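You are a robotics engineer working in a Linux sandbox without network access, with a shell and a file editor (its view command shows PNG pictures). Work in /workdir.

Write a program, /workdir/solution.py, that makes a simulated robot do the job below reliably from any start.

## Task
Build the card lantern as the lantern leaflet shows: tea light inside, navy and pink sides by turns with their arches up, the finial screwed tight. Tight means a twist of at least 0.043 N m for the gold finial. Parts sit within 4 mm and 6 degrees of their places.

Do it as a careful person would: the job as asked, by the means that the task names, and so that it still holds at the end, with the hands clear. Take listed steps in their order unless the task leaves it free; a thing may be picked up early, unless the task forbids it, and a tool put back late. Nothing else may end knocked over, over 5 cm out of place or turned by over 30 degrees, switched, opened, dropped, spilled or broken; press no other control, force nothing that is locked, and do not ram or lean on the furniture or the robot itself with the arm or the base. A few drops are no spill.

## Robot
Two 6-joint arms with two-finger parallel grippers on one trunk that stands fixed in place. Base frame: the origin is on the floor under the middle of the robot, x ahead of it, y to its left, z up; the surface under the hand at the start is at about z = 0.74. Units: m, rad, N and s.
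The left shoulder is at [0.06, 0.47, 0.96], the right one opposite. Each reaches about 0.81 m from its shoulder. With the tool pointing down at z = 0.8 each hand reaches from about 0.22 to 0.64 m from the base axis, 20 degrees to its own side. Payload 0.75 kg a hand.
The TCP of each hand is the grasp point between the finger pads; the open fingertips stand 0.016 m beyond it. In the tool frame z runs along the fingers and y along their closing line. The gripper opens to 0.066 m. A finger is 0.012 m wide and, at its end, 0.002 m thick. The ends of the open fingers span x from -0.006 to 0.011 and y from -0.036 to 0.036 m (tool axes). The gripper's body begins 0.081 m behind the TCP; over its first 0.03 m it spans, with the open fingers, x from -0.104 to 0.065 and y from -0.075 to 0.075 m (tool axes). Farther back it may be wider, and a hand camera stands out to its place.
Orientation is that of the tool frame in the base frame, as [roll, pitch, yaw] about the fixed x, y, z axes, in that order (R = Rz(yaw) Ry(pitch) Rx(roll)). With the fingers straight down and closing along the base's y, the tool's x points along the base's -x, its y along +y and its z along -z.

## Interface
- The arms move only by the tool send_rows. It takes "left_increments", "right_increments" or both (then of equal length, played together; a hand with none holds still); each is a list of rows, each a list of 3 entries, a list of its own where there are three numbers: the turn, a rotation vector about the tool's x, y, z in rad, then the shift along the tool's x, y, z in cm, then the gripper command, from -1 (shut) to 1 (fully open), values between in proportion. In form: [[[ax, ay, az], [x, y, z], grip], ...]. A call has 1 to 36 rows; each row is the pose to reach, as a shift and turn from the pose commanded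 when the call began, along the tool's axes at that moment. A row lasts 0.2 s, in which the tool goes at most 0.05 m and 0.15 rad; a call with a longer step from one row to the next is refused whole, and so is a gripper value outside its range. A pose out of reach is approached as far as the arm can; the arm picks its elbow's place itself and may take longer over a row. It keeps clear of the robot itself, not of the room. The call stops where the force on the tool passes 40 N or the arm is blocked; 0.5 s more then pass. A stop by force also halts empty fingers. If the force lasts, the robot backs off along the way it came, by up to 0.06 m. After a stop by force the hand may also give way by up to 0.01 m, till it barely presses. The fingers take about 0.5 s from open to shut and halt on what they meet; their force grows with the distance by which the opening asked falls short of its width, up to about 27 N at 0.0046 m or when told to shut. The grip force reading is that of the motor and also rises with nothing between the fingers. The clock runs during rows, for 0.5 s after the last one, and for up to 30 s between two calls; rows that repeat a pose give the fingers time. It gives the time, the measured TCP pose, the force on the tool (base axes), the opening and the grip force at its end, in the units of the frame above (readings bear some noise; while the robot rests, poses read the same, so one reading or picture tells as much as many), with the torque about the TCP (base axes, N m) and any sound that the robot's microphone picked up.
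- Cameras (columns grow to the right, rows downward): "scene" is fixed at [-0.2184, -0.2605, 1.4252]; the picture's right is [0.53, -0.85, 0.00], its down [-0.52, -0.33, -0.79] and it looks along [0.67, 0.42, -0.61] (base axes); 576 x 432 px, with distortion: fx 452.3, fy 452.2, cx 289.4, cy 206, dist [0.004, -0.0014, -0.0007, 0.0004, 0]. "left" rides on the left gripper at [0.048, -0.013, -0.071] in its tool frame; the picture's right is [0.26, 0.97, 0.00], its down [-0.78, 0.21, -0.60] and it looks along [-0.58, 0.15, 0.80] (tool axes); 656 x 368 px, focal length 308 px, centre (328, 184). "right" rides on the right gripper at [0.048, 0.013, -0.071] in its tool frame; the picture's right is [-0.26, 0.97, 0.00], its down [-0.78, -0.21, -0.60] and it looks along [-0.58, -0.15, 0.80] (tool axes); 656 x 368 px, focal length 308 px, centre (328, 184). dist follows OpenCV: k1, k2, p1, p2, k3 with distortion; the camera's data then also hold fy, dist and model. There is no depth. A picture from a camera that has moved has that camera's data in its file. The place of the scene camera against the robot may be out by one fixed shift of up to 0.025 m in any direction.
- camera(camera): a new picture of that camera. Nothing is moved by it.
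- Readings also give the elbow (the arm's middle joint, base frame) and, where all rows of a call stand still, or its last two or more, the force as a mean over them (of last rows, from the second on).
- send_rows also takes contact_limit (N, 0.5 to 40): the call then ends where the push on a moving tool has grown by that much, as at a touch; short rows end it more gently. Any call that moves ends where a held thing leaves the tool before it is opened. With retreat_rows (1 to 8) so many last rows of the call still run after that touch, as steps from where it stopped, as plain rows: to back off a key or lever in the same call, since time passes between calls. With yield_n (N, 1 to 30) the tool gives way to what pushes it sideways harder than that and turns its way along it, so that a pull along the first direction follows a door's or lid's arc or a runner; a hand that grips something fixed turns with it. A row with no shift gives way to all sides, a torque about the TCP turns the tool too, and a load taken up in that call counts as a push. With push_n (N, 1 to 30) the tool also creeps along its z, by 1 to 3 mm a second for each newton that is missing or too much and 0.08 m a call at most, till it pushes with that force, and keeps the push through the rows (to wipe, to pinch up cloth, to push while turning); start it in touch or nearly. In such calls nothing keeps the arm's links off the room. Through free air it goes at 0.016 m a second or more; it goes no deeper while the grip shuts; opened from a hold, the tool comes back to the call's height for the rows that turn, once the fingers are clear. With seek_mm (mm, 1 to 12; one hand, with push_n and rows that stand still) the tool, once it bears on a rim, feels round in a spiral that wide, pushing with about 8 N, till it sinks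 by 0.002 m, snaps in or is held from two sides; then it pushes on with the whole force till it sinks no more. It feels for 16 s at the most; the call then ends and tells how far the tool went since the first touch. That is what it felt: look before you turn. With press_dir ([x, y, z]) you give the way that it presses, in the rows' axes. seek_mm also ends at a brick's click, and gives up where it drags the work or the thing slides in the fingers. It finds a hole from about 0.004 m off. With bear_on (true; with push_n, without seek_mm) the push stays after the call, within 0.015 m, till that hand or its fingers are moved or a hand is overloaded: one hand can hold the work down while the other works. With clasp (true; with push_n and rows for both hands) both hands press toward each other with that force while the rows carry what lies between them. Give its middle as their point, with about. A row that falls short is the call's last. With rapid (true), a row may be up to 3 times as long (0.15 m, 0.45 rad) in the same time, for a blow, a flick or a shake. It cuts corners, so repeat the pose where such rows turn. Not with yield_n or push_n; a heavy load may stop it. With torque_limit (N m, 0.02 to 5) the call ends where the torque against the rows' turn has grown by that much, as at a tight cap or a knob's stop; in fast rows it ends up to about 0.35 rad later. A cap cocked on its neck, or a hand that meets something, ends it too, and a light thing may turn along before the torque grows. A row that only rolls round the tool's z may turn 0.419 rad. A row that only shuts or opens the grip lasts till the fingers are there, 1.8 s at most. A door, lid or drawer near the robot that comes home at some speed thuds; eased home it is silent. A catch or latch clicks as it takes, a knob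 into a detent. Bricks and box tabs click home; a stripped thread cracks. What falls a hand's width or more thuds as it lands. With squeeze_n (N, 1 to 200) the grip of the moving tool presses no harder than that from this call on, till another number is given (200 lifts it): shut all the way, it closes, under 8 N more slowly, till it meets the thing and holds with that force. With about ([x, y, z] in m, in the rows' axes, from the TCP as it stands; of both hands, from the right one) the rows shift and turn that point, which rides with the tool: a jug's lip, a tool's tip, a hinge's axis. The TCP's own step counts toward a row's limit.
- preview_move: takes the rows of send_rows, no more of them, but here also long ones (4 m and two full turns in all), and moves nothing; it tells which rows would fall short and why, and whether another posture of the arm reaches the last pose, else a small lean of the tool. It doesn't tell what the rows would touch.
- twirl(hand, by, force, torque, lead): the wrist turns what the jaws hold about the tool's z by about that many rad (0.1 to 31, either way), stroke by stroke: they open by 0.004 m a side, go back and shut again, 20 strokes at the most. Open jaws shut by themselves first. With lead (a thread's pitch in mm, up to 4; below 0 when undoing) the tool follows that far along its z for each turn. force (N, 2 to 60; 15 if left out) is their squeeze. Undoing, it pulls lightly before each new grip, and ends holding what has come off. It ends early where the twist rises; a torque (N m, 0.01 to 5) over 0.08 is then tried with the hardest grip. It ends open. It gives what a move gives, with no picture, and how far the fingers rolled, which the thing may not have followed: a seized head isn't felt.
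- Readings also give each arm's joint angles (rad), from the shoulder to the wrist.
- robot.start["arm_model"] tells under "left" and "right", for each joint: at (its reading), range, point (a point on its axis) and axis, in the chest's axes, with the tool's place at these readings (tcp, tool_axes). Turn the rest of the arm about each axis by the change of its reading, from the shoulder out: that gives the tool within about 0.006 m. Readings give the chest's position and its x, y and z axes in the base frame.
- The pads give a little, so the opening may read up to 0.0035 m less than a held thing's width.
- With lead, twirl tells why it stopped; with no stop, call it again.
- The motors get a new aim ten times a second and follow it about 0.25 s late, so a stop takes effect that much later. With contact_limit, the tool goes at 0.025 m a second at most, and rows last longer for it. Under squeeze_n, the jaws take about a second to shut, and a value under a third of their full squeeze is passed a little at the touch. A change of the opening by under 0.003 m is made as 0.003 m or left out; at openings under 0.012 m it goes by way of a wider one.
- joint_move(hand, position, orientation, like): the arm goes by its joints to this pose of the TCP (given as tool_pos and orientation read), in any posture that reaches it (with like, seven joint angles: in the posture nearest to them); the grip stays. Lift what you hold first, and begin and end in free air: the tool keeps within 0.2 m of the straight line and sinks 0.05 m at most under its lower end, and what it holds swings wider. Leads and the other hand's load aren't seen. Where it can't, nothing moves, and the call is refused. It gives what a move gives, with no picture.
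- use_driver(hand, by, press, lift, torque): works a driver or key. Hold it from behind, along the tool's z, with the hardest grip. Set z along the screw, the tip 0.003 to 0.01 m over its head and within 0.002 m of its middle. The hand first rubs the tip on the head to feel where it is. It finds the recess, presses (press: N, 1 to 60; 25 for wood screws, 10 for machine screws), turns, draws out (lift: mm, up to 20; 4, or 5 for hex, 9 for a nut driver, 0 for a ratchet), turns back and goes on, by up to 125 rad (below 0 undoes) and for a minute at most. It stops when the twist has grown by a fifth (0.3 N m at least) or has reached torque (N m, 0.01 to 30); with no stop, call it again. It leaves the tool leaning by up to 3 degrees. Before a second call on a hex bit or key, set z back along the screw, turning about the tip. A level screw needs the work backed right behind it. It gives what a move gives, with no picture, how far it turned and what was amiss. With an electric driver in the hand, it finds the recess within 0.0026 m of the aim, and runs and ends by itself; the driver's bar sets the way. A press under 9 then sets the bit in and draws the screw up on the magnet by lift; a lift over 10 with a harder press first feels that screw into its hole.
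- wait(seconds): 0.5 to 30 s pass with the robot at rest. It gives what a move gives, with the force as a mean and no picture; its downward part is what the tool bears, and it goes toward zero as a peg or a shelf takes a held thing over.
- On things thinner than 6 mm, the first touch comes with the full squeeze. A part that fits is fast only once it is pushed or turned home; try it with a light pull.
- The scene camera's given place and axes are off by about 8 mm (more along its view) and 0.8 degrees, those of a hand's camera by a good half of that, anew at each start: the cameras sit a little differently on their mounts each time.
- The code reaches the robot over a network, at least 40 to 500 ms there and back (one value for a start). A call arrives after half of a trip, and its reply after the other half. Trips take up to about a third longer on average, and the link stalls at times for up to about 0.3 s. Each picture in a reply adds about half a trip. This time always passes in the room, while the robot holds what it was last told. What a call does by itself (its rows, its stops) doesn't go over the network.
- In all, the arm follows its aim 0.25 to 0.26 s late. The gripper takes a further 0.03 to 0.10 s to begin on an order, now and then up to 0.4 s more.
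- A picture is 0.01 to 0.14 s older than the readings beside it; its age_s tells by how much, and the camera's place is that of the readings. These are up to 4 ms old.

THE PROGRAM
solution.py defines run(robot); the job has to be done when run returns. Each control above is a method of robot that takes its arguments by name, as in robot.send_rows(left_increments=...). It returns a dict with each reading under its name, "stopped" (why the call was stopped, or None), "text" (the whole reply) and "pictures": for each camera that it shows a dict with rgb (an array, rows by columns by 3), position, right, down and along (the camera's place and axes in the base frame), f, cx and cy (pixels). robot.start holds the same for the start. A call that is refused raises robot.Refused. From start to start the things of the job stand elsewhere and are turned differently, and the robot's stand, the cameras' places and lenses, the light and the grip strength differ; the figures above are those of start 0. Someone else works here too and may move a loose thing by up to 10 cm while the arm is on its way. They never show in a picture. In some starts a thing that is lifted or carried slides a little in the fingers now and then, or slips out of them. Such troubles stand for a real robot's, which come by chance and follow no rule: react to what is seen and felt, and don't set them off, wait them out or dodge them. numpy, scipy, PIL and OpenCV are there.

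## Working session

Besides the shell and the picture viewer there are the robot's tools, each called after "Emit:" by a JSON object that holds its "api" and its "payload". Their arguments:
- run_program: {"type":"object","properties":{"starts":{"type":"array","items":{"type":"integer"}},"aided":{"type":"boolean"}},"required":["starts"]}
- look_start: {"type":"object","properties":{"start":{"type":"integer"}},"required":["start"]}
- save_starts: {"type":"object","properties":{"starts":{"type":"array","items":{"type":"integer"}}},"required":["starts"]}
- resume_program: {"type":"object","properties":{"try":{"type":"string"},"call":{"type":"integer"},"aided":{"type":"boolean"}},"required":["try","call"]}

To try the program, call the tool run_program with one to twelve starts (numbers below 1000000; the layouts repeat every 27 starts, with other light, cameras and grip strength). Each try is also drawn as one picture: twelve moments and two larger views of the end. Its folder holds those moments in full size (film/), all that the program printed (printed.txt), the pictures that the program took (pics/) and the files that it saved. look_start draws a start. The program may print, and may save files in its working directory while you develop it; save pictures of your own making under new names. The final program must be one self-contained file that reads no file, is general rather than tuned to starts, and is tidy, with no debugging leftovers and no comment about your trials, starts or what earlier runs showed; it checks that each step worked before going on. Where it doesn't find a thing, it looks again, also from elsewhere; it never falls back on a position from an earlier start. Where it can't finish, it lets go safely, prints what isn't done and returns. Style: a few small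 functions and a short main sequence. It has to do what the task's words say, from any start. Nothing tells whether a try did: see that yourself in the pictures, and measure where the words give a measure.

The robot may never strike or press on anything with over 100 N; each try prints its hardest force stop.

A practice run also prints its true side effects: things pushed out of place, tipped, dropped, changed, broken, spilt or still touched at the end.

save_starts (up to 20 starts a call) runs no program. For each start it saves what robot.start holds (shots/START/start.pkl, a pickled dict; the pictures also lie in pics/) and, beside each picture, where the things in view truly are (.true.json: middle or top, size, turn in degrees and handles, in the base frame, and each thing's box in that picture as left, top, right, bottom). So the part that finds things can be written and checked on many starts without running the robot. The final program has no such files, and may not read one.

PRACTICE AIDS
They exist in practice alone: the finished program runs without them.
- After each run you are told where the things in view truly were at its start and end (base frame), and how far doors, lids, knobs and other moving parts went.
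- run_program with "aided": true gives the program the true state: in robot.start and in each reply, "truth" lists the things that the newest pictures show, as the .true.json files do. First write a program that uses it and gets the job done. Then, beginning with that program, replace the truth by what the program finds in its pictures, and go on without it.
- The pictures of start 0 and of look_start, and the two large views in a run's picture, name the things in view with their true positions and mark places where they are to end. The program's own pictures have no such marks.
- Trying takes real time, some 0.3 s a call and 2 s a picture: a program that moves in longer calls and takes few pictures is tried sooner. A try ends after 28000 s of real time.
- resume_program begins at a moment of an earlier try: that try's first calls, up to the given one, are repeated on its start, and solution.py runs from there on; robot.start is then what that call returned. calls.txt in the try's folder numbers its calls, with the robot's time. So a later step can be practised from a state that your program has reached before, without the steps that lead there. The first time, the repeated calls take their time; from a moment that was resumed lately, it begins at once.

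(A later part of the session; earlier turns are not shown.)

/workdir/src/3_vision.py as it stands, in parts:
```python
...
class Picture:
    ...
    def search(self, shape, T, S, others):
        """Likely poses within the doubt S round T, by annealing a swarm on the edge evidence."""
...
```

```bash
cd /workdir && cat > dev/poststat.py <<'E'
import glob,re,numpy as np,sys
for f in sorted(glob.glob('/workdir/runs/%s*/printed.txt'%sys.argv[1])):
    cur=[];plan=''
    for l in open(f,errors='ignore'):
        if 'PLAN' in l: plan=l.split('->')[-1].strip()
        if re.search(r'\]  at \[',l):
            v=[float(x) for x in re.findall(r'-?\d+\.?\d*',l.split(' at ')[1])]
            if not cur or v!=cur[-1]: cur.append(v)
        elif cur and ('VERIFY post' in l or 'Once more' in l):
            print(f.split('/')[3][4:],'ok  ' if 'VERIFY' in l else 'FAIL',plan.split(']')[1],' '.join(str(np.round(x[:3],1)) for x in cur)); cur=[]
E
python dev/poststat.py 068; grep -a "CHECKPOINT held" runs/068_start*/printed.txt | cut -c1-60 | tr '\n' ';'
```

```text
start104 ok    az -60 tilt 42 [-3.4 -0.8 13.8] [ 1.1  0.2 14.4] [ 3.4  1.6 10.3] [3.6 3.3 2. ]
start104 ok    az -60 tilt 28 [-3.9 -1.  14. ] [ 0.7 -1.6 10.1] [ 1.7 -2.8  1. ]
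start104 ok    az -60 tilt 58 [-2.2 -1.3 14. ] [ 0.7 -1.3  9.9] [ 2.  -2.8  1. ]
start104 FAIL  az -0 tilt 58 [-2.1  2.2 13.5] [ 1.9  0.2 15.9] [ 2.8  0.3 14.2]
start104 ok    az -0 tilt 58 [-1.3  0.6 12.7] [ 0.8 -1.4 10.9] [-2.  -4.3  0.2]
start104 ok    az -60 tilt 28 [-5.  -1.1 14.2] [-3.4 -1.6 14.5] [ 2.2  1.1 10.9] [2.1 2.5 2.3]
start104 ok    az -0 tilt 42 [-0.4  1.9 13.4] [1.6 1.4 9.3] [4.  2.1 3. ]
start401 ok    az -60 tilt 42 [-4.2 -0.9 13.2] [-2.6 -0.9 12.9] [2.1 0.7 9.2] [ 2.1  4.2 -0.3]
start401 ok    az -60 tilt 28 [-4.1 -1.8 14.1] [ 2.8 -1.5  9.9] [ 3.7 -2.2  0.8]
start401 ok    az -60 tilt 58 [-0.4 -2.7 12.4] [ 0.3 -0.3  9.5] [ 2.  -3.  -0.1]
start401 ok    az -0 tilt 58 [-2.   1.1 12.9] [-0.6 -0.7 13.3] [ 2.4 -0.1 14.5] [-0.9 -3.4  0.2]
start401 ok    az -60 tilt 58 [-3.2 -1.4 13.8] [-1.6 -2.9 13.6] [-0.6 -2.  13.2] [ 4.5  0.7 10.7] [4.1 3.3 4.2]
start401 ok    az -0 tilt 42 [ 0.6  0.5 13.1] [2.7 0.9 9.7] [5.  2.2 1.7]
start408 ok    az -60 tilt 42 [-3.6  0.5 13.7] [ 0.4  1.  11.8] [1.4 2.2 9.7] [2.7 3.  1.6]
start408 ok    az -60 tilt 28 [-2.1 -0.  13.7] [ 2.  -0.3  9.6] [ 3.4 -2.   0.7]
start408 ok    az -60 tilt 58 [-1.7 -0.4 13.7] [ 0.5 -0.4 10.6] [ 1.9 -2.9  0.2]
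start408 ok    az -0 tilt 58 [-1.5  0.9 13.4] [ 0.1 -0.7 10.7] [-0.6 -2.1  2.9]
start408 ok    az -60 tilt 28 [-5.1 -1.3 14.6] [ 1.5  0.3 14.1] [ 2.2  1.4 10.6] [2.4 2.3 2.6]
start408 ok    az -0 tilt 42 [ 1.   1.  12.8] [1.3 1.2 9. ] [2.5 1.4 2.7]
runs/068_start104/printed.txt:[34 84s] CHECKPOINT held wall ;runs/068_start104/printed.txt:[50 113s] CHECKPOINT held wall;runs/068_start104/printed.txt:[69 158s] CHECKPOINT held wall;runs/068_start104/printed.txt:[88 203s] CHECKPOINT held wall;runs/068_start104/printed.txt:[108 239s] CHECKPOINT held wal;runs/068_start104/printed.txt:[118 271s] CHECKPOINT held wal;runs/068_start104/printed.txt:[135 305s] CHECKPOINT held wal;runs/068_start104/printed.txt:[153 343s] CHECKPOINT held wal;runs/068_start401/printed.txt:[33 96s] CHECKPOINT held wall ;runs/068_start401/printed.txt:[53 137s] CHECKPOINT held wall;runs/068_start401/printed.txt:[72 190s] CHECKPOINT held wall;runs/068_start401/printed.txt:[91 242s] CHECKPOINT held wall;runs/068_start401/printed.txt:[112 288s] CHECKPOINT held wal;runs/068_start401/printed.txt:[131 340s] CHECKPOINT held wal;runs/068_start401/printed.txt:[152 393s] CHECKPOINT held wal;runs/068_start408/printed.txt:[33 87s] CHECKPOINT held wall ;runs/068_start408/printed.txt:[49 114s] CHECKPOINT held wall;runs/068_start408/printed.txt:[68 158s] CHECKPOINT held wall;runs/068_start408/printed.txt:[87 201s] CHECKPOINT held wall;runs/068_start408/printed.txt:[105 234s] CHECKPOINT held wal;runs/068_start408/printed.txt:[127 282s] CHECKPOINT held wal;runs/068_start408/printed.txt:[145 319s] CHECKPOINT held wal;
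```

```bash
cd /workdir; ls; ls dev | head -100; cat src/7_steps.py
```

```text
dev
mk.py
pics
runs
shots
solution.py
src
start0
__pycache__
a.png
a1.py
a10.py
a11.py
a12.py
a2.py
a3.py
a4.py
a5.py
a6.py
a7.py
a8.py
a9.py
b.png
before_wrap.py
c1.py
c2.py
c3.py
c4.py
c5.py
c6.py
c7.py
cardstat.py
colcheck.py
core.py
crop.py
drop2.py
drops.py
e0.py
e1.py
e2.py
e3.py
e4.py
e5.py
e6.py
e7.py
e8.py
ed.py
empty.py
f1.py
final_a.py
final_b.py
final_c.py
final_d.py
geo.pkl
geo.py
geo2.py
geo3.pkl
geo3.py
harness.py
jp.py
lack.py
ld.py
lean.py
lg.sh
lib0.py
loc.py
locstress.py
looks.py
m0.png
m1.png
m1.txt
m13.txt
m17.txt
m2.png
m9.txt
mid.py
mock.py
mont.py
only11.py
only7.py
plstat.py
plt.py
poststat.py
pp.py
pull.py
r325.py
r343.py
ringmiss.py
sheet.py
show.py
slide.py
src_040
src_042
src_044
src_052
src_058
src_067
src_before_integration
syn.py
t1.py
t10.py
t11.py
t12.py
t13.py
t14.py
t15.py
t2.py
t3.py

# ------------------------------------------------------------------- the steps

DOWN, FREE = np.array([0, 0, -1.]), np.zeros(3)
BY_THE_SIDES = Handling(
    [(0.04 * tilt, pinch((0, 0, 15.5), 0, tilt) @ shift(-2, 0, -5)) for tilt in (20, 30, 40)],
    folds=18, width=37, opening=60, lift=40)
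BY_THE_SHAFT = Handling(
    [(0.16 * (height - 38) + 0.02 * abs(tilt - 42), pinch((-1.5, 0, height), azimuth, tilt))
     for azimuth, height, tilt in product((90, 270), (38, 46, 58), (28, 35, 42, 50, 58, 66))],
    folds=3, width=14, opening=26, lift=32,
    swaps=[(4 + 0.02 * abs(tilt - 44), pinch((-1.5, 0, 100), azimuth, 50), pinch((-1.5, 0, 38), -azimuth, tilt))
           for azimuth, tilt in product((90, 270), (42, 50, 58))])
BY_THE_TOP = Handling(
    [(0.02 * tilt + 2 * (y < 0), pinch((0, y, 92), 90, tilt)) for y in (6, -15) for tilt in range(20, 71, 10)],
    folds=2, width=2, opening=14, lift=25, heights=(34, 120),
    swaps=[(4 + 0.04 * abs(a - 50) + 0.04 * abs(b - 40), pinch((0, -15, 92), 90, a), pinch((0, -15, 92), 90, b))
           for a, b in product(range(30, 71, 10), repeat=2) if a + b >= 90])
BY_THE_EDGE = Handling(
    [(0.02 * tilt + 0.2 * (z - 96), pinch((0, y, z), 90, tilt))
     for y, z, tilt in product((0, 6, 12), (96, 99, 102), range(10, 71, 10))],
    folds=2, width=2, opening=12, lift=0, heights=(-5, 10))
BY_THE_WALL = Handling(
    [(0.02 * tilt + height + 3, deep((44.15, -2 * np.sin(azimuth * DEG), height), azimuth, tilt))
     for azimuth, height, tilt in product((90, 270), (-3, 2), (20, 30, 40, 50, 58, 66))],
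    folds=6, width=29.5, opening=42, lift=30)
BY_THE_BOSS = Handling(
    [(0.02 * tilt, deep((0, -1, 39), 90, tilt)) for tilt in range(20, 71, 10)],
    folds=6, width=25.8, opening=42, lift=30)
BY_THE_BARREL = Handling(
    [(0.1 * abs(tilt - 40), deep((0, 0, 2.8), 0, tilt)) for tilt in (30, 40, 50, 60)],
    folds=18, width=22, opening=40, lift=30, heights=(6, 25))


def upon(base, goal):
    """A goal on the plinth as it lies on a part that sits a little off its own place."""
    return base.pose() @ inv(base.rest) @ goal


def feed(arm, T, force=2.):
    """Lowers the held thing to T in short stretches, so that it never presses hard; gives the height that is left."""
    height = stray(arm.held, T)[2]
    while height > -2:
        guide(arm, [(T @ shift(z=max(height - d, -1)), force * DOWN) for d in range(1, 6)])
        before, height = height, stray(arm.held, T)[2]
        trace(' feed', stray(arm.held, T))
        if height > before - 1 or height < 1:
            break
    return height


def set_tea_light(arm, goal):
    """Stirs the tea light into the plinth's recess."""
    world, light = arm.world, arm.held
    travel(arm, arm.reach(world.plinth.pose() @ goal @ shift(z=25) @ inv(arm.hold()) @ shift(z=-20)))
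    inspect(arm, arm)
    T = world.plinth.pose() @ goal
    carry(arm, T @ shift(z=9))
    trace(' hover', stray(light, T))
    guide(arm, [(T @ shift(z=h), FREE) for h in (7, 5.5)]
          + [(T @ shift(*xy, 4), DOWN) for xy in [*ngon(1.3, 8), (0, 0)]])
    trace(' stir', stray(light, T))
    height = feed(arm, T, 1.)
    jolted(world.plinth, 1.5, 1)
    if height > 3:
        arm.go(shift(z=25) @ arm.pose(), 3, False)
        raise Trouble('the tea light does not go into the recess')
    release(arm, 60, goal, doubt([0.7, 0.7, 2], [3, 3, 0.1]))
    verify(arm, light)


def set_post(arm, goal):
    """Dips the leaning post's low corner into the socket, pushes it into the socket's corner and stands it up.

    After a failure it presses down harder, so that the corner cannot ride up over the socket's rim.
    """
    world, post = arm.world, arm.held
    down = (1.5 + 0.8 * min(post.failures, 3)) * DOWN
    F = max((rz(a * DEG) for a in (60, 180, 300)), key=lambda R: abs((arm.hold() @ R)[1, 0]))

    def at(u, v, h, lean=11.):
        return world.plinth.pose() @ goal @ F @ shift(u, v, h) @ ry(lean * DEG) @ inv(F)

    def where():
        trace(' at', stray(post, at(0, 0, 0, 0), F))
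        return stray(post, at(0, 0, 0, 0), F)

    def give_up():
        """Lifts the post, and has the other camera see how far it has slid through the fingers."""
        jolted(world.plinth, 3, 2.5)
        arm.go(shift(z=22) @ arm.pose(), 3, False)
        world.loosen(post.index, doubt([0, 0, 8], 0), 1)
        inspect(arm, partner(arm), (), sweep(arm, [at(0, 0, 0, 0), at(0, 0, 50)]))
        raise Trouble('the post does not go into its socket')

    travel(arm, arm.reach(at(-4.5, 0, 26) @ inv(arm.hold()) @ shift(z=-25)))
    world.loosen(post.index, doubt([0, 0, 4], 0), 1)
    inspect(arm, arm)
    carry(arm, at(-4.5, 0, 21), 4)
    ahead = (at(0, 0, 0, 0) @ F)[:3, 0]
    guide(arm, [(at(-4.5, 0, h), f * DOWN) for h, f in ((19, 0), (17, 0), (15.5, 0), (14.5, 0), (14, 0.6), (14, 1.5))]
          + [(at(u, 0, 13.5), down) for u in (-3, -1.5, 0)])
    for push in (0.8, 1.5, 2.3):
        u, _, h = where()[:3]
        if h > 17.5:
            give_up()
        if u > 1.8 or h < 11:
            break
        guide(arm, [(at(0, v, 13), down + push * ahead) for v in (0, 1, 1, 0, -1, -1, 0)])
    u = where()[0]
    guide(arm, [(at(u, 0, 13 - 4 * f, 11 * (1 - f)), down + DOWN + (1 - f) * ahead) for f in np.linspace(0, 1, 10)])
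    if where()[2] > 10.5 or abs(feed(arm, world.plinth.pose() @ goal)) > 3:
        give_up()
    jolted(world.plinth, 3, 2.5)
    release(arm, 26, goal, doubt([0.2, 0.2, 2], [1.5, 1.5, 2]))
    verify(arm, post)


def work_down(card):
    """Grips a card that hangs wedged between its posts and wags it, so that its edges find the grooves."""
    world = card.world
    arm, G = approach(world, card, card.local(), BY_THE_EDGE)
    goal = card.rest
    grab(arm, card, G, BY_THE_EDGE)
    T = world.plinth.pose() @ goal
    top = stray(card, T)[2]
    for swing in (4, 6):
        height = stray(card, T)[2]
        guide(arm, [(T @ shift(z=max(height - k / 8, top - 5)) @ rz(swing * DEG * np.sin(k * np.pi / 18)), 0.5 * DOWN)
                    for k in range(1, 37)])
        trace(' wag', height, stray(card, T))
        if stray(card, T)[2] < top - 4:
            break
    jolted(world.plinth, 1.5, 2)
    release(arm, 12, goal, doubt([0.3, 0.5, 8], 1))
    return arm


def set_side(arm, goal):
    """Swings the card into the grooves like a door, one edge after the other, and rocks it down them."""
    world, card, eye = arm.world, arm.held, partner(arm)
    posts = [min(world.named('post'), key=lambda p: norm(p.local()[:3, 3] - apply(goal, [0, y, 0]))) for y in (26, -26)]

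    def at(across, along, h, angle=0.):
        """The card with the foot of its leading edge at this point."""
        return world.plinth.pose() @ goal @ shift(across, along, h) @ rz(angle * DEG) @ shift(0, -23, 0)

    def groove(post, h):
        across, along, _ = apply(inv(at(0, 23, 0)) @ post.pose(), [0, 0, h + 14])
        return across, abs(along) - 5.5

    def give_up(why):
        carry(arm, at(0, 23, 122))
        raise Trouble(f'the {card.name} {why}')

    def depth(height):
        """How deep the card's lower corners are in both grooves; they have to be at about this height."""
        shaken(posts)
        jolted(world.plinth, 1, 0.3)
        world.loosen(arm.pads.index, doubt([0.2, 0.05, 0.2], [0.2, 0.5, 0.2]), 1)
        seen = look(eye, card, posts)
        corners = apply(inv(at(0, 23, 0)) @ card.pose(), [[0, 23, 0], [0, -23, 0]])
        trace(' depth', seen, corners.ravel(), np.array([(abs(y) - groove(p, h)[1], groove(p, h)[0]) for p, (_, y, h) in zip(posts, corners)]).ravel())
        if corners[:, 2].max() > height + 13:
            give_up('is caught on a post')
        grooves = np.array([groove(post, h) for post, h in zip(posts, corners[:, 2])])
        if np.abs(corners[:, 0] - grooves[:, 0]).max() > 1.3 + height / 20:
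            give_up('has passed beside a post')
        return seen * (np.abs(corners[:, 1]) - grooves[:, 1])

    def slide(top, end, rocking):
        phases = np.linspace(0, 1, 21 if rocking else 13)[1:]
        levers = top + (end - top) * phases + 7
        leans = rocking * np.minimum(2.8 / levers, 3 * DEG) * np.sin(3 * np.pi * phases)
        guide(arm, [(at(0, 23, -7) @ ry(lean) @ shift(z=h), FREE) for lean, h in zip(leans, levers)])

    out = np.sign(goal[:2, 0] @ goal[:2, 3])
    s = min((out, -out), key=lambda s: strain(arm.reach(at(0, 27, 122, 22 * s) @ inv(arm.hold()))) + 0.3 * (s != out))
    travel(arm, arm.reach(at(0, 16, 124, 22 * s) @ inv(arm.hold())))
    shaken(posts)
    inspect(arm, eye, posts, sweep(arm, [at(0, 23, h) for h in (120, 70, 32)]))
    n, mouth = groove(posts[0], 100)
    for h in (113, 92):
        carry(arm, at(n - s, min(16, mouth - 4), h, 22 * s), 3)
        trace(' door', stray(card, at(n - s, min(16, mouth - 4), h, 22 * s)))
    if stray(card, at(0, 23, 92))[2] > 9:
        give_up('is caught on a post')
    guide(arm, [(at(*door), FREE) for door in [(n - s, e, 92, 22 * s) for e in np.linspace(17, 25, 6)]
                + [(n + d * s, 25.5, 92, 22 * s) for d in np.linspace(-0.5, 2, 4)]
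                + [(n + 2 * s * f, 27, 92, 22 * s * f) for f in (1 + np.cos(np.linspace(0, np.pi, 17))) / 2]
                + [(n * (1 - f), 27 - 4 * f, 92 - 4 * f) for f in np.linspace(0, 1, 5)]])
    engaged = depth(88)
    for top, end in ((88, 52), (52, 32)):
        slide(top, end, min(engaged) < 1.3)
        engaged = depth(end)
    if max(engaged) < 0.8:
        give_up('does not go into its grooves')
    trace('wedge', arm, at)
    release(arm, 14, goal, doubt([0.3, 0.5, 12], 1))
    for _ in range(3):
        shaken(posts)
        if sits(eye, card, posts):
            return
        eye = work_down(card)
    verify(eye, card, posts)


def set_lid(arm, goal):
    """Lowers the ring onto the posts, or the roof into the ring, while the other hand's camera watches."""
    world, lid, eye = arm.world, arm.held, partner(arm)
    beneath = world.named('post' if lid.shape is RING else 'crown ring')

    def at(h, x=0., y=0.):
        return (world.plinth.pose() @ goal if lid.shape is RING else upon(beneath[0], goal)) @ shift(x, y, h)

    def watch():
        shaken(beneath)
        world.loosen(arm.pads.index, doubt(0.2, [0.2, 1, 0.2]), 1)
        look(eye, lid, beneath)
        trace(' lid', stray(lid, at(0)), fmt(arm.pads.local()))
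        return stray(lid, at(0))

    travel(arm, arm.reach(at(34) @ inv(arm.hold())))
    shaken(beneath)
    if lid.shape is ROOF:
        inspect(arm, arm, beneath)
    inspect(arm, eye, beneath, sweep(arm, [at(0), at(15)]))
    carry(arm, at(15), 3)
    watch()
    for h in (12, 10):
        carry(arm, at(h), 1)
    guide(arm, [(at(h), DOWN * (h < 8)) for h in (8.5, 7.5, 6.5, 5.5, 4.5, 4.5)])
    for radius in (1.5, 3, 0):
        off = watch()
        if off[2] < 5 and norm(off[3:5]) < 1.5:
            feed(arm, at(0), 1.5)
            release(arm, 42, goal, doubt([1, 1, 2], 1))
            shaken(beneath)
            return verify(eye, lid, beneath)
        if radius:
            guide(arm, [(at(5, *xy), DOWN) for xy in [*ngon(radius, 12), (radius, 0), (0, 0)]])
    carry(arm, at(25))
    raise Trouble(f'the {lid.name} does not go home')


class Screw:
    """Turns the finial on the roof's stud by swinging the hand round it."""

    def __init__(self, arm, goal):
        self.arm, self.world, self.goal = arm, arm.world, goal
        self.roof, self.finial = self.world.named('roof')[0], self.world.named('finial')[0]
        self.axis, self.hold = shift(*upon(self.roof, goal)[:3, 3]), arm.hold() if arm.held else inv(self.world.plan[1])
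        arc = {heading(goal[:, 0]): arm.reach(self.at(heading(goal[:, 0]), 0) @ inv(self.hold))}
        for _ in range(26):
            cost, angle, q = min(self.further(end + step, arc[end]) for end, step in ((min(arc), -5), (max(arc), 5)))
            if cost < 3:
                arc[angle] = q
        if len(arc) < 6:
            raise Trouble('the hand has no room to turn the finial')
        self.first, self.last, self.posture = max(arc), min(arc), arc[max(arc)]

    def further(self, angle, near):
        """The strain of swinging on from a posture to this angle, the angle, and the posture there."""
        low, high = [self.arm.reach(self.at(angle, h) @ inv(self.hold), near) for h in (0, 24)]
        cost = max(strain(low), strain(high))
        return cost if cost < 3 and np.abs(low - near).max() < 0.3 else np.inf, angle, low

    def at(self, angle, h):
        return self.axis @ shift(z=h) @ rz(angle * DEG)

    def height(self):
        return (inv(upon(self.roof, self.goal)) @ self.finial.pose())[2, 3]

    def swing(self, a, b, force, step=7.5, sink=0.):
        guide(self.arm, [(self.at(x, self.height() - sink), force * DOWN)
                         for x in np.linspace(a, b, int(abs(a - b) / step) + 2)[1:]], self.hold)

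    def watch(self, centre=True):
        """Measures the roof and the finial; gives the roof's heading."""
        shaken([self.roof])
        jolted(self.world.plinth, 0.5, 1 if centre else 4)
        look(self.arm, self.roof, [self.finial])
        if centre:
            self.axis = shift(*upon(self.roof, self.goal)[:3, 3])
            self.hold = self.arm.hold() if self.arm.held else self.hold
        trace(' screw', True, '%.2f' % self.height(), fmt(inv(self.axis) @ self.finial.pose()), '%.1f' % (untwist(upon(self.roof, EYE))[5] / DEG))
        return heading(upon(self.roof, EYE)[:, 0])

    def caught(self):
        """Lifts the finial a little. If the roof comes along, it is on its thread and is set down again."""
        arm, height, before = self.arm, self.height(), self.finial.pose()
        arm.go(shift(z=5) @ arm.pose(), 1, False)
        rise = (self.finial.pose() - before)[2, 3]
        self.world.loosen(self.roof.index, doubt([0.5, 0.5, 4], [2, 2, 1]), 1)
        self.watch(False)
        trace(' pull', height, rise, self.height())
        if self.height() > height + max(rise, 2) / 2:
            return False
        guide(arm, [(shift(z=h) @ before, DOWN) for h in (3, 2, 1, 0, 0)])
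        self.world.loosen(self.roof.index, doubt([0.5, 0.5, 4], [2, 2, 1]), 1)
        self.watch()
        return True

    def start(self):
        """Sets the finial on the stud with a first stroke, and leaves it there."""
        arm = self.arm
        travel(arm, arm.reach(self.at(self.first, 24) @ inv(self.hold), self.posture))
        inspect(arm, arm, [self.roof])
        for h in (15, 12, 10.5):
            if h > 11:
                self.watch()
            carry(arm, self.at(self.first, h), 1 if h < 15 else 3)
        guide(arm, [(self.at(self.first, h), DOWN * (h < 8)) for h in (9.5, 8.5, 7.5, 6.5, 6, 6)])
        self.swing(self.first, self.last, 1.5, sink=0.5)
        self.world.loosen(arm.pads.index, doubt(0.4, [0.2, 1, 0.2]), 1)
        self.watch()
        low = self.height() < 6.7 and norm((inv(self.axis) @ self.finial.pose())[:2, 3]) < 1.5
        if not low and not self.caught():
            arm.go(shift(z=15) @ arm.pose(), 3, False)
            raise Trouble('the finial does not take the thread')
        height, arm.held, self.hold = min(self.height(), 6), None, inv(self.world.plan[1])
        self.finial.attach(self.roof, shift(z=BOSS_TOP), doubt([0.1, 0.1, 0.5], [0.5, 0.5, 0.1]))
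        self.world.x[self.finial.index[2]] = height
        self.regrip(self.last)

    def rejoin(self):
        """Brings the open hand back round a finial that is on its thread."""
        self.arm.fingers(40)
        travel(self.arm, self.arm.reach(self.at(self.first, 30) @ inv(self.hold), self.posture))
        self.watch()
        self.arm.go(self.at(self.first, self.height()) @ inv(self.hold), 3)

    def regrip(self, angle):
        """Lets go, swings back from that angle and looks; gives the heading of the roof at rest."""
        self.arm.fingers(36)
        self.swing(angle, self.first, 0)
        self.world.loosen(self.finial.index, doubt([0, 0, 0.3], 0), 1)
        return self.watch()

    def run_down(self):
        """Screws with long strokes till less than a turn is left; the thread's pitch is 1 mm."""
        stroke = (self.first - self.last) / 360
        for turns in np.arange(0, 11, stroke):
            if self.height() < 0.9:
                return
            if turns > 3 and self.height() > 5.5:
                self.finial.attach(self.world.plinth, inv(self.world.plinth.pose()) @ self.finial.pose(), doubt(0.5, 1))
                break
            self.arm.fingers(0)
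            self.swing(self.first, self.last, 1)
            self.world.x[self.finial.index[2]] -= stroke
            self.regrip(self.last)
        back_off(self.arm, 40)
        raise Trouble('the finial does not go down the thread')

    def tighten(self):
        """Presses the lantern onto the mat and turns on in short steps, till the fingers slip or the plinth does.

        Either takes several times the twist that is asked for. The plinth's slip shows in the roof's heading.
        """
        rest = self.watch()
        for _ in range(int(640 / (self.first - self.last))):
            self.arm.fingers(0)
            angle, drag = self.first, 0
            while angle > self.last and drag < 6:
                before, angle = angle, max(angle - (12 if drag < 1.2 else 6), self.last)
                self.swing(before, angle, 3.5, 4)
                drag = rest - self.watch(False)
            rest = self.regrip(angle)
            if drag >= 6 and self.height() < 0.5:
                break
        back_off(self.arm, 40)
        if self.height() > 0.5:
            raise Trouble('the finial does not seat')


def set_finial(arm, goal):
    travel(partner(arm), home(partner(arm)))
    screw = Screw(arm, goal)
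    if arm.held:
        screw.start()
    else:
        screw.rejoin()
    screw.run_down()
    screw.tighten()
```

```bash
cd /workdir; cat src/8_main.py; cat mk.py; cat dev/empty.py; cat dev/only7.py
```

```text
# --------------------------------------------------------------------- the job

STEPS = [('tea light', RECESS, BY_THE_SIDES, set_tea_light),
         *[('post', SOCKETS[k] @ shift(z=4), BY_THE_SHAFT, set_post) for k in (5, 4, 0, 3, 1, 2)],
         *[('navy side', SIDES[k], BY_THE_TOP, set_side) for k in (5, 3, 1)],
         *[('pink side', SIDES[k], BY_THE_TOP, set_side) for k in (0, 2, 4)],
         ('crown ring', CROWN, BY_THE_WALL, set_lid),
         ('roof', CROWN, BY_THE_BOSS, set_lid),
         ('finial', CROWN @ shift(z=BOSS_TOP), BY_THE_BARREL, set_finial)]


def lay_out(world, scene):
    """Finds the board roughly in the scene picture and enters the kit, with the parts that have holders in them."""
    camera = Node(world, None, frame(np.transpose([scene[axis] for axis in ('right', 'down', 'along')]),
                                     1000 * np.array(scene['position'])), doubt(0, 0))
    board = world.board = Thing(world, 'board', BOARD)
    Picture(camera, scene).locate()
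    world.plinth = Thing(world, 'plinth', PLINTH, board, EYE, doubt([0.3, 0.3, 0.05], [0.02, 0.02, 0.2]))
    for T in STAND:
        Thing(world, 'post', POST, board, T, doubt([0.3, 0.3, 0.1], [1, 1, 2]))
    for T in RACK:
        Thing(world, 'side', CARD, board, T @ ry(-1.3 * DEG), doubt([0.5, 1, 0.1], [0.2, 1.5, 1]))
    Thing(world, 'crown ring', RING, board, RING_REST, doubt([1, 1, 0.2], [0.2, 0.2, 1]))
    for name, shape in (('roof', ROOF), ('tea light', TEA_LIGHT), ('finial', FINIAL)):
        Thing(world, name, shape)


def survey(world):
    """Looks the board over: finds the loose parts, tells the sides apart, and learns the arms' and cameras' errors."""
    votes = {card: np.zeros(len(PALETTE)) for card in world.named('side')}
    for arm in world.arms:
        arm.fingers(66)
        travel(arm, home(arm), False)
    for arm in world.arms:
        known = False
        for k, picture in enumerate(overviews(arm)):
            if k == 0:
                picture.fingertips()
            known = picture.measure(world.plinth, 0.5 if known else 0.7) or known
            if known:
                picture.measure(world.board)
                for thing in world.things[1:]:
                    if thing in votes:
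                        votes[thing] += np.bincount(picture.shows(thing), minlength=len(PALETTE))
                    elif not thing.parent:
                        picture.spot(thing)
        if not known:
            raise Trouble('the plinth is not seen')
        travel(arm, home(arm))
    for card, count in votes.items():
        card.name = 'navy side' if count[NAVY] > count[PINK] else 'pink side'
        trace(' colour', card.name, count)
    if len(world.named('navy side')) != 3:
        raise Trouble('the colours of the sides are not clear')


def recover(world, thing, way):
    """After a failure: a thing that has left the fingers is first looked for where it came from."""
    thing.failures += 1
    for arm in world.arms:
        if arm.held and not way.holds(arm):
            arm.held, thing.fell = None, True
            thing.put_back()


def assemble(world, name, goal, way, setter):
    """Fetches a part and sets it at its goal, in several goes if need be."""
    things = [t for t in world.named(name) if t.parent is not world.plinth]
    thing = choose(world, things, goal, way)[0] if len(things) > 1 else things[0]
    for _ in range(8):
        try:
            return setter(*fetch(world, thing, goal, way))
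        except Trouble as why:
            print(f'Once more, since {why}.')
            recover(world, thing, way)
    raise Trouble(f'the {name} could not be set')


def put_down(arm):
    """Sets what the hand still holds on a free patch of the mat."""
    world, room = arm.world, surroundings(arm, other=False)
    places = [world.board.pose() @ shift(x, y) @ rz(a * DEG)
              for x, y, a in product((-150, -110), range(-240, 241, 60), range(0, 360, 30))]

    def cost(T):
        q = arm.reach(T @ shift(z=25) @ inv(arm.hold()))
        return np.inf if q is None else strain(q) - room.gap(body(arm, q))

    T = min(places, key=cost)
    travel(arm, arm.reach(T @ shift(z=25) @ inv(arm.hold())))
    feed(arm, T, 1.)
    arm.held.attach(world.board, inv(world.board.pose()) @ T, doubt(2, 2))
    back_off(arm, min(arm.opening + 14, 66))


def clear_hands(world):
    for arm in sorted(world.arms, key=lambda a: not a.held):
        try:
            if arm.held:
                put_down(arm)
            travel(arm, home(arm))
        except (Trouble, arm.robot.Refused) as why:
            print(f'The {arm.side} hand is not clear: {why}.')


def run(robot):
    world, todo = World(), list(STEPS)
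    for side in ('left', 'right'):
        Arm(world, robot, side)
    lay_out(world, robot.start['pictures']['scene'])
    try:
        survey(world)
        while todo:
            assemble(world, *todo[0])
            todo.pop(0)
        print('The lantern is built.')
    except Exception as why:
        print(f'Stopped, since {why}. Not done: {", ".join(step[0] for step in todo)}.')
    clear_hands(world)
import sys,glob
src=''.join(open(f).read() for f in sorted(glob.glob('/workdir/src/[0-9]*.py')))
open('/workdir/dev/core.py','w').write(src+'\ndef trace(*a): pass\n')
if len(sys.argv)>1:
    if sys.argv[1]=='final':
        import re
        open('/workdir/solution.py','w').write(re.sub(r'(?m)^ *trace\(.*\n','',src).rstrip()+'\n')
    else:
        open('/workdir/solution.py','w').write(src+'\n'+''.join(open(f).read() for f in ['/workdir/dev/harness.py']+sys.argv[1:]))
del STEPS[7:]
```

```bash
cd /workdir; cat dev/harness.py; cat dev/drop2.py; ls runs | tail -40; diff -r dev/src_067 src
```

```text
# ---- development harness
import pickle, time, os, glob, sys
np.set_printoptions(precision=2, suppress=True, linewidth=170)
DEV = type('D', (), dict(n=0, t=0., pics=[], world=None, verbose=True, calls=0, last=None, log=[], path=None, spent={}))
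T0 = time.time()
def P(*a): print('[%d %.0fs]' % (DEV.calls, DEV.t), *a, flush=True)
def fmt(T):
    v = untwist(T); return '%s%s' % (v[:3].round(2), (v[3:] / DEG).round(2))
class Spy:
    def __init__(s, robot): s._r = robot; s.start = robot.start; s.Refused = robot.Refused
    def __getattr__(s, name):
        f = getattr(s._r, name)
        def g(**kw):
            DEV.calls += 1
            DEV.kw = kw; t = time.time(); r = f(**kw); DEV.spent[name] = DEV.spent.get(name, 0) + time.time() - t; DEV.t = r.get('time', DEV.t); DEV.last = {**(DEV.last or {}), **r}
            return r
        return g
    def __reduce__(s): return (dict, ())
def overlay(pic):
    im = pic.drawn if hasattr(pic, 'drawn') else cv2.resize(pic.rgb.astype('uint8')[:, :, ::-1], None, fx=2, fy=2, interpolation=cv2.INTER_CUBIC)
    back = inv(pic.camera.pose())
    for t in pic.done[-1:]:
        for p in pic.lens.visible(t.shape, back @ t.pose(), pic.others(t), 5.)[2]:
            cv2.circle(im, (int(round(2 * p[0] + 0.5)), int(round(2 * p[1] + 0.5))), 1, (0, 0, 255), -1)
    return im
def flush_pic():
    if DEV.pics:
        pic, name = DEV.pics.pop()
        im = pic.drawn
        cv2.imwrite(name, im[::-1, ::-1] if im.shape[1] == 1312 else im, [cv2.IMWRITE_JPEG_QUALITY, 88])
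_measure = Picture.measure
def measure(pic, thing, *a, **k):
    if not hasattr(pic, 'done'):
        flush_pic(); pic.done = []; DEV.n += 1; pic.tag = 'v%04d' % DEV.calls; DEV.pics.append((pic, pic.tag + '.jpg'))
        pickle.dump((pic.world, pic.camera, cv2.imencode('.png', pic.rgb.astype('uint8'))[1], pic.lens), open(pic.tag + '.pkl', 'wb'))
    ok = _measure(pic, thing, *a, **k)
    pic.done.append(thing); pic.drawn = overlay(pic)
    return ok
Picture.measure = measure
def trace(kind, *a):
    if kind == 'fit':
        pic, thing, share, T, S, fit = a
        if fit and share > 0:
            d = untwist(inv(T) @ fit[0])
            P('  fit', getattr(pic.camera.parent, 'side', 'scene')[0], getattr(thing, 'name', 'tips'), '%.2f m%.0f' % (share, d @ np.linalg.solve(S + 1e-12 * np.eye(6), d)), fmt(inv(T) @ fit[0]))
    elif kind == 'reply':
        arm, r = a
        f, names = sys._getframe(), []
        while f: names.append(f.f_code.co_name); f = f.f_back
        DEV.log.append(dict(call=DEV.calls, t=DEV.t, side=arm.side, shoulder=arm.chain.shoulder, command=arm.command, rows=DEV.kw.get(arm.side + '_increments'), q=arm.q, opening=arm.opening, names=names[2:9],
                            path=DEV.path if 'drive' in names else None, held=arm.held and arm.held.name, way=arm.way, trim=arm.trim.copy(), force=r[arm.side + '_contact_force'], stopped=r['stopped']))
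        odd = [k for k in r if not k.startswith(('left_', 'right_', 'chest')) and k not in ('stopped', 'text', 'time', 'pictures', 'truth') and 'joints allow' not in k]
        if r.get('stopped') or odd: P('  reply', arm.side, r.get('stopped'), {k: r[k] for k in odd}, arm.opening, r[arm.side + '_grip_force'], r[arm.side + '_contact_force'])
    elif kind in ('route', 'wedge'): pass
    elif kind == 'drive': DEV.path = a[1:]
    elif kind == 'plan':
        c, thing, (a1, G1, t1), (a2, G2, t2) = a[0]
        d = lambda T: 'az %.0f tilt %.0f' % (np.arctan2(T[1, 2], T[0, 2]) / DEG, np.arccos(-T[2, 2]) / DEG)
        P('PLAN %.1f' % c, thing.name, a1.side, G1[:3, 3].round(), d(thing.pose() @ t1 @ G1), '->', a2.side, G2[:3, 3].round(), d(a[1] @ t2 @ G2))
    elif kind == 'spread': P('  spread', a[0].name, '%.2f' % a[1])
    else: P(kind, *a)
def checkpoint(obj, name):
    pickle.dump((obj, DEV.calls), open('cp_%s_%.2f.pkl' % (name.replace(' ', ''), DEV.t), 'wb')); P('CHECKPOINT', name, 'wall %.0f cpu %.0f' % (time.time() - T0, time.process_time()), {k: round(v) for k, v in DEV.spent.items()})
SHAPES = {k: v for k, v in list(globals().items()) if isinstance(v, Shape)}
def shape_named(n): return globals()[n]
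Shape.__reduce__ = lambda s: (shape_named, (next(k for k, v in SHAPES.items() if v is s),))
def restore(robot):
    t = robot.start['time']
    def dist(f):
        if abs(float(f[:-4].split('_')[-1]) - t) > 1.5: return 9
        try: w = pickle.load(open(f, 'rb'))[0]
        except Exception: return 9
        return round(sum(np.abs(a.q - np.array(robot.start[a.side + '_joint angles'])[[0, 1, 3, 4, 5, 6]] * a.mirror()).max() for a in w.arms), 3) + abs(float(f[:-4].split('_')[-1]) - t) / 100
    f = min(sorted(glob.glob('/workdir/runs/*/cp_*.pkl'), reverse=True), key=dist)
    w, DEV.calls = pickle.load(open(f, 'rb')); DEV.t = t; P('restored', f, dist(f))
    for a in w.arms: a.robot = robot; a.read(robot.start)
    return w
_assemble, _survey, _run, _fetch = assemble, survey, run, fetch
def assemble(world, name, *a):
    _assemble(world, name, *a); world.done += 1; checkpoint(world, name)
def fetch(world, *a):
    r = _fetch(world, *a); checkpoint(world, 'held'); return r
def survey(world):
    _survey(world); sd = np.sqrt(np.diag(world.P)); world.done = 0
    for a in world.arms: P('off', world.x[a.offset] / DEG, sd[a.offset] / DEG, 'mount', world.x[a.camera.index] / doubt(1, 1), sd[a.camera.index][:3])
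    P('board', fmt(world.board.pose())); checkpoint(world, 'survey')
def run(robot):
    robot = Spy(robot)
    try:
        if robot.start['time'] == 0: return _run(robot)
        w = restore(robot)
        for step in STEPS[w.done:][:globals().get('ONLY', 99)]: assemble(w, *step)
        if w.done == len(STEPS): clear_hands(w)
    finally: flush_pic(); pickle.dump(DEV.log, open('log.pkl', 'wb')); print(' ' * 2500); P('END')
_me = type(sys)('lantern'); _me.__dict__.update(globals()); sys.modules['lantern'] = _me
for _k, _v in list(globals().items()):
    if (isinstance(_v, type) or _k == 'shape_named') and _v.__module__ == __name__: _v.__module__ = 'lantern'
_set_lid = set_lid
DROPPED = []
def set_lid2(arm, goal):
    thing = arm.held
    if thing.name not in DROPPED:
        DROPPED.append(thing.name)
        rng = np.random.default_rng(int(DEV.t))
        d = [rng.uniform(20, 60), rng.uniform(-25, 25), rng.uniform(0, 25)] if thing.shape is RING else [rng.uniform(0, 50), rng.uniform(0, 30), 20]
        P('INJECT drop', thing.name, np.round(d))
        arm.go(shift(*d) @ arm.pose() @ rz(rng.uniform(-.3, .3)), 10)
        arm.fingers(50); arm.fingers(0)
        raise Trouble('it was let go on purpose')
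    return _set_lid(arm, goal)
STEPS[:] = [(*s[:3], set_lid2) if s[3] is _set_lid else s for s in STEPS]
ONLY = 2
054_start320
054_start321
054_start322
054_start323
055_start210
056_start318
057_start210
058_start324
058_start325
058_start326
058_start333
058_start337
058_start341
058_start342
058_start343
058_start345
058_start346
058_start349
058_start372
063_start337
063_start343
063_start5001
064_start5001
065_start337
066_start343
067_start400
067_start401
067_start402
067_start403
067_start404
067_start405
067_start406
067_start407
067_start408
067_start409
067_start410
067_start411
068_start104
068_start401
068_start408
diff -r dev/src_067/3_vision.py src/3_vision.py
87a88,89
>     failures, fell = 0, False
> 
90c92
<         self.name, self.shape, self.source, self.fell = name, shape, (parent, rest), False
---
>         self.name, self.shape, self.source = name, shape, (parent, rest)
diff -r dev/src_067/7_steps.py src/7_steps.py
73c73,76
<     """Dips the leaning post's low corner into the socket, pushes it into the socket's corner and stands it up."""
---
>     """Dips the leaning post's low corner into the socket, pushes it into the socket's corner and stands it up.
> 
>     After a failure it presses down harder, so that the corner cannot ride up over the socket's rim.
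>     """
74a78
>     down = (1.5 + 0.8 * min(post.failures, 3)) * DOWN
98c102
<           + [(at(u, 0, 13.5), 1.5 * DOWN) for u in (-3, -1.5, 0)])
---
>           + [(at(u, 0, 13.5), down) for u in (-3, -1.5, 0)])
105c109
<         guide(arm, [(at(0, v, 13), 1.5 * DOWN + push * ahead) for v in (0, 1, 1, 0, -1, -1, 0)])
---
>         guide(arm, [(at(0, v, 13), down + push * ahead) for v in (0, 1, 1, 0, -1, -1, 0)])
107c111
<     guide(arm, [(at(u, 0, 13 - 4 * f, 11 * (1 - f)), 2.5 * DOWN + (1 - f) * ahead) for f in np.linspace(0, 1, 10)])
---
>     guide(arm, [(at(u, 0, 13 - 4 * f, 11 * (1 - f)), down + DOWN + (1 - f) * ahead) for f in np.linspace(0, 1, 10)])
284a289,303
>     def caught(self):
>         """Lifts the finial a little. If the roof comes along, it is on its thread and is set down again."""
>         arm, height, before = self.arm, self.height(), self.finial.pose()
>         arm.go(shift(z=5) @ arm.pose(), 1, False)
>         rise = (self.finial.pose() - before)[2, 3]
>         self.world.loosen(self.roof.index, doubt([0.5, 0.5, 4], [2, 2, 1]), 1)
>         self.watch(False)
>         trace(' pull', height, rise, self.height())
>         if self.height() > height + max(rise, 2) / 2:
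>             return False
>         guide(arm, [(shift(z=h) @ before, DOWN) for h in (3, 2, 1, 0, 0)])
>         self.world.loosen(self.roof.index, doubt([0.5, 0.5, 4], [2, 2, 1]), 1)
>         self.watch()
>         return True
> 
298,299c317,319
<         if self.height() > 6.7 or norm((inv(self.axis) @ self.finial.pose())[:2, 3]) > 1.5:
<             arm.go(shift(z=20) @ arm.pose(), 3, False)
---
>         low = self.height() < 6.7 and norm((inv(self.axis) @ self.finial.pose())[:2, 3]) < 1.5
>         if not low and not self.caught():
>             arm.go(shift(z=15) @ arm.pose(), 3, False)
301c321
<         height, arm.held, self.hold = self.height(), None, inv(self.world.plan[1])
---
>         height, arm.held, self.hold = min(self.height(), 6), None, inv(self.world.plan[1])
diff -r dev/src_067/8_main.py src/8_main.py
59a60
>     thing.failures += 1
```

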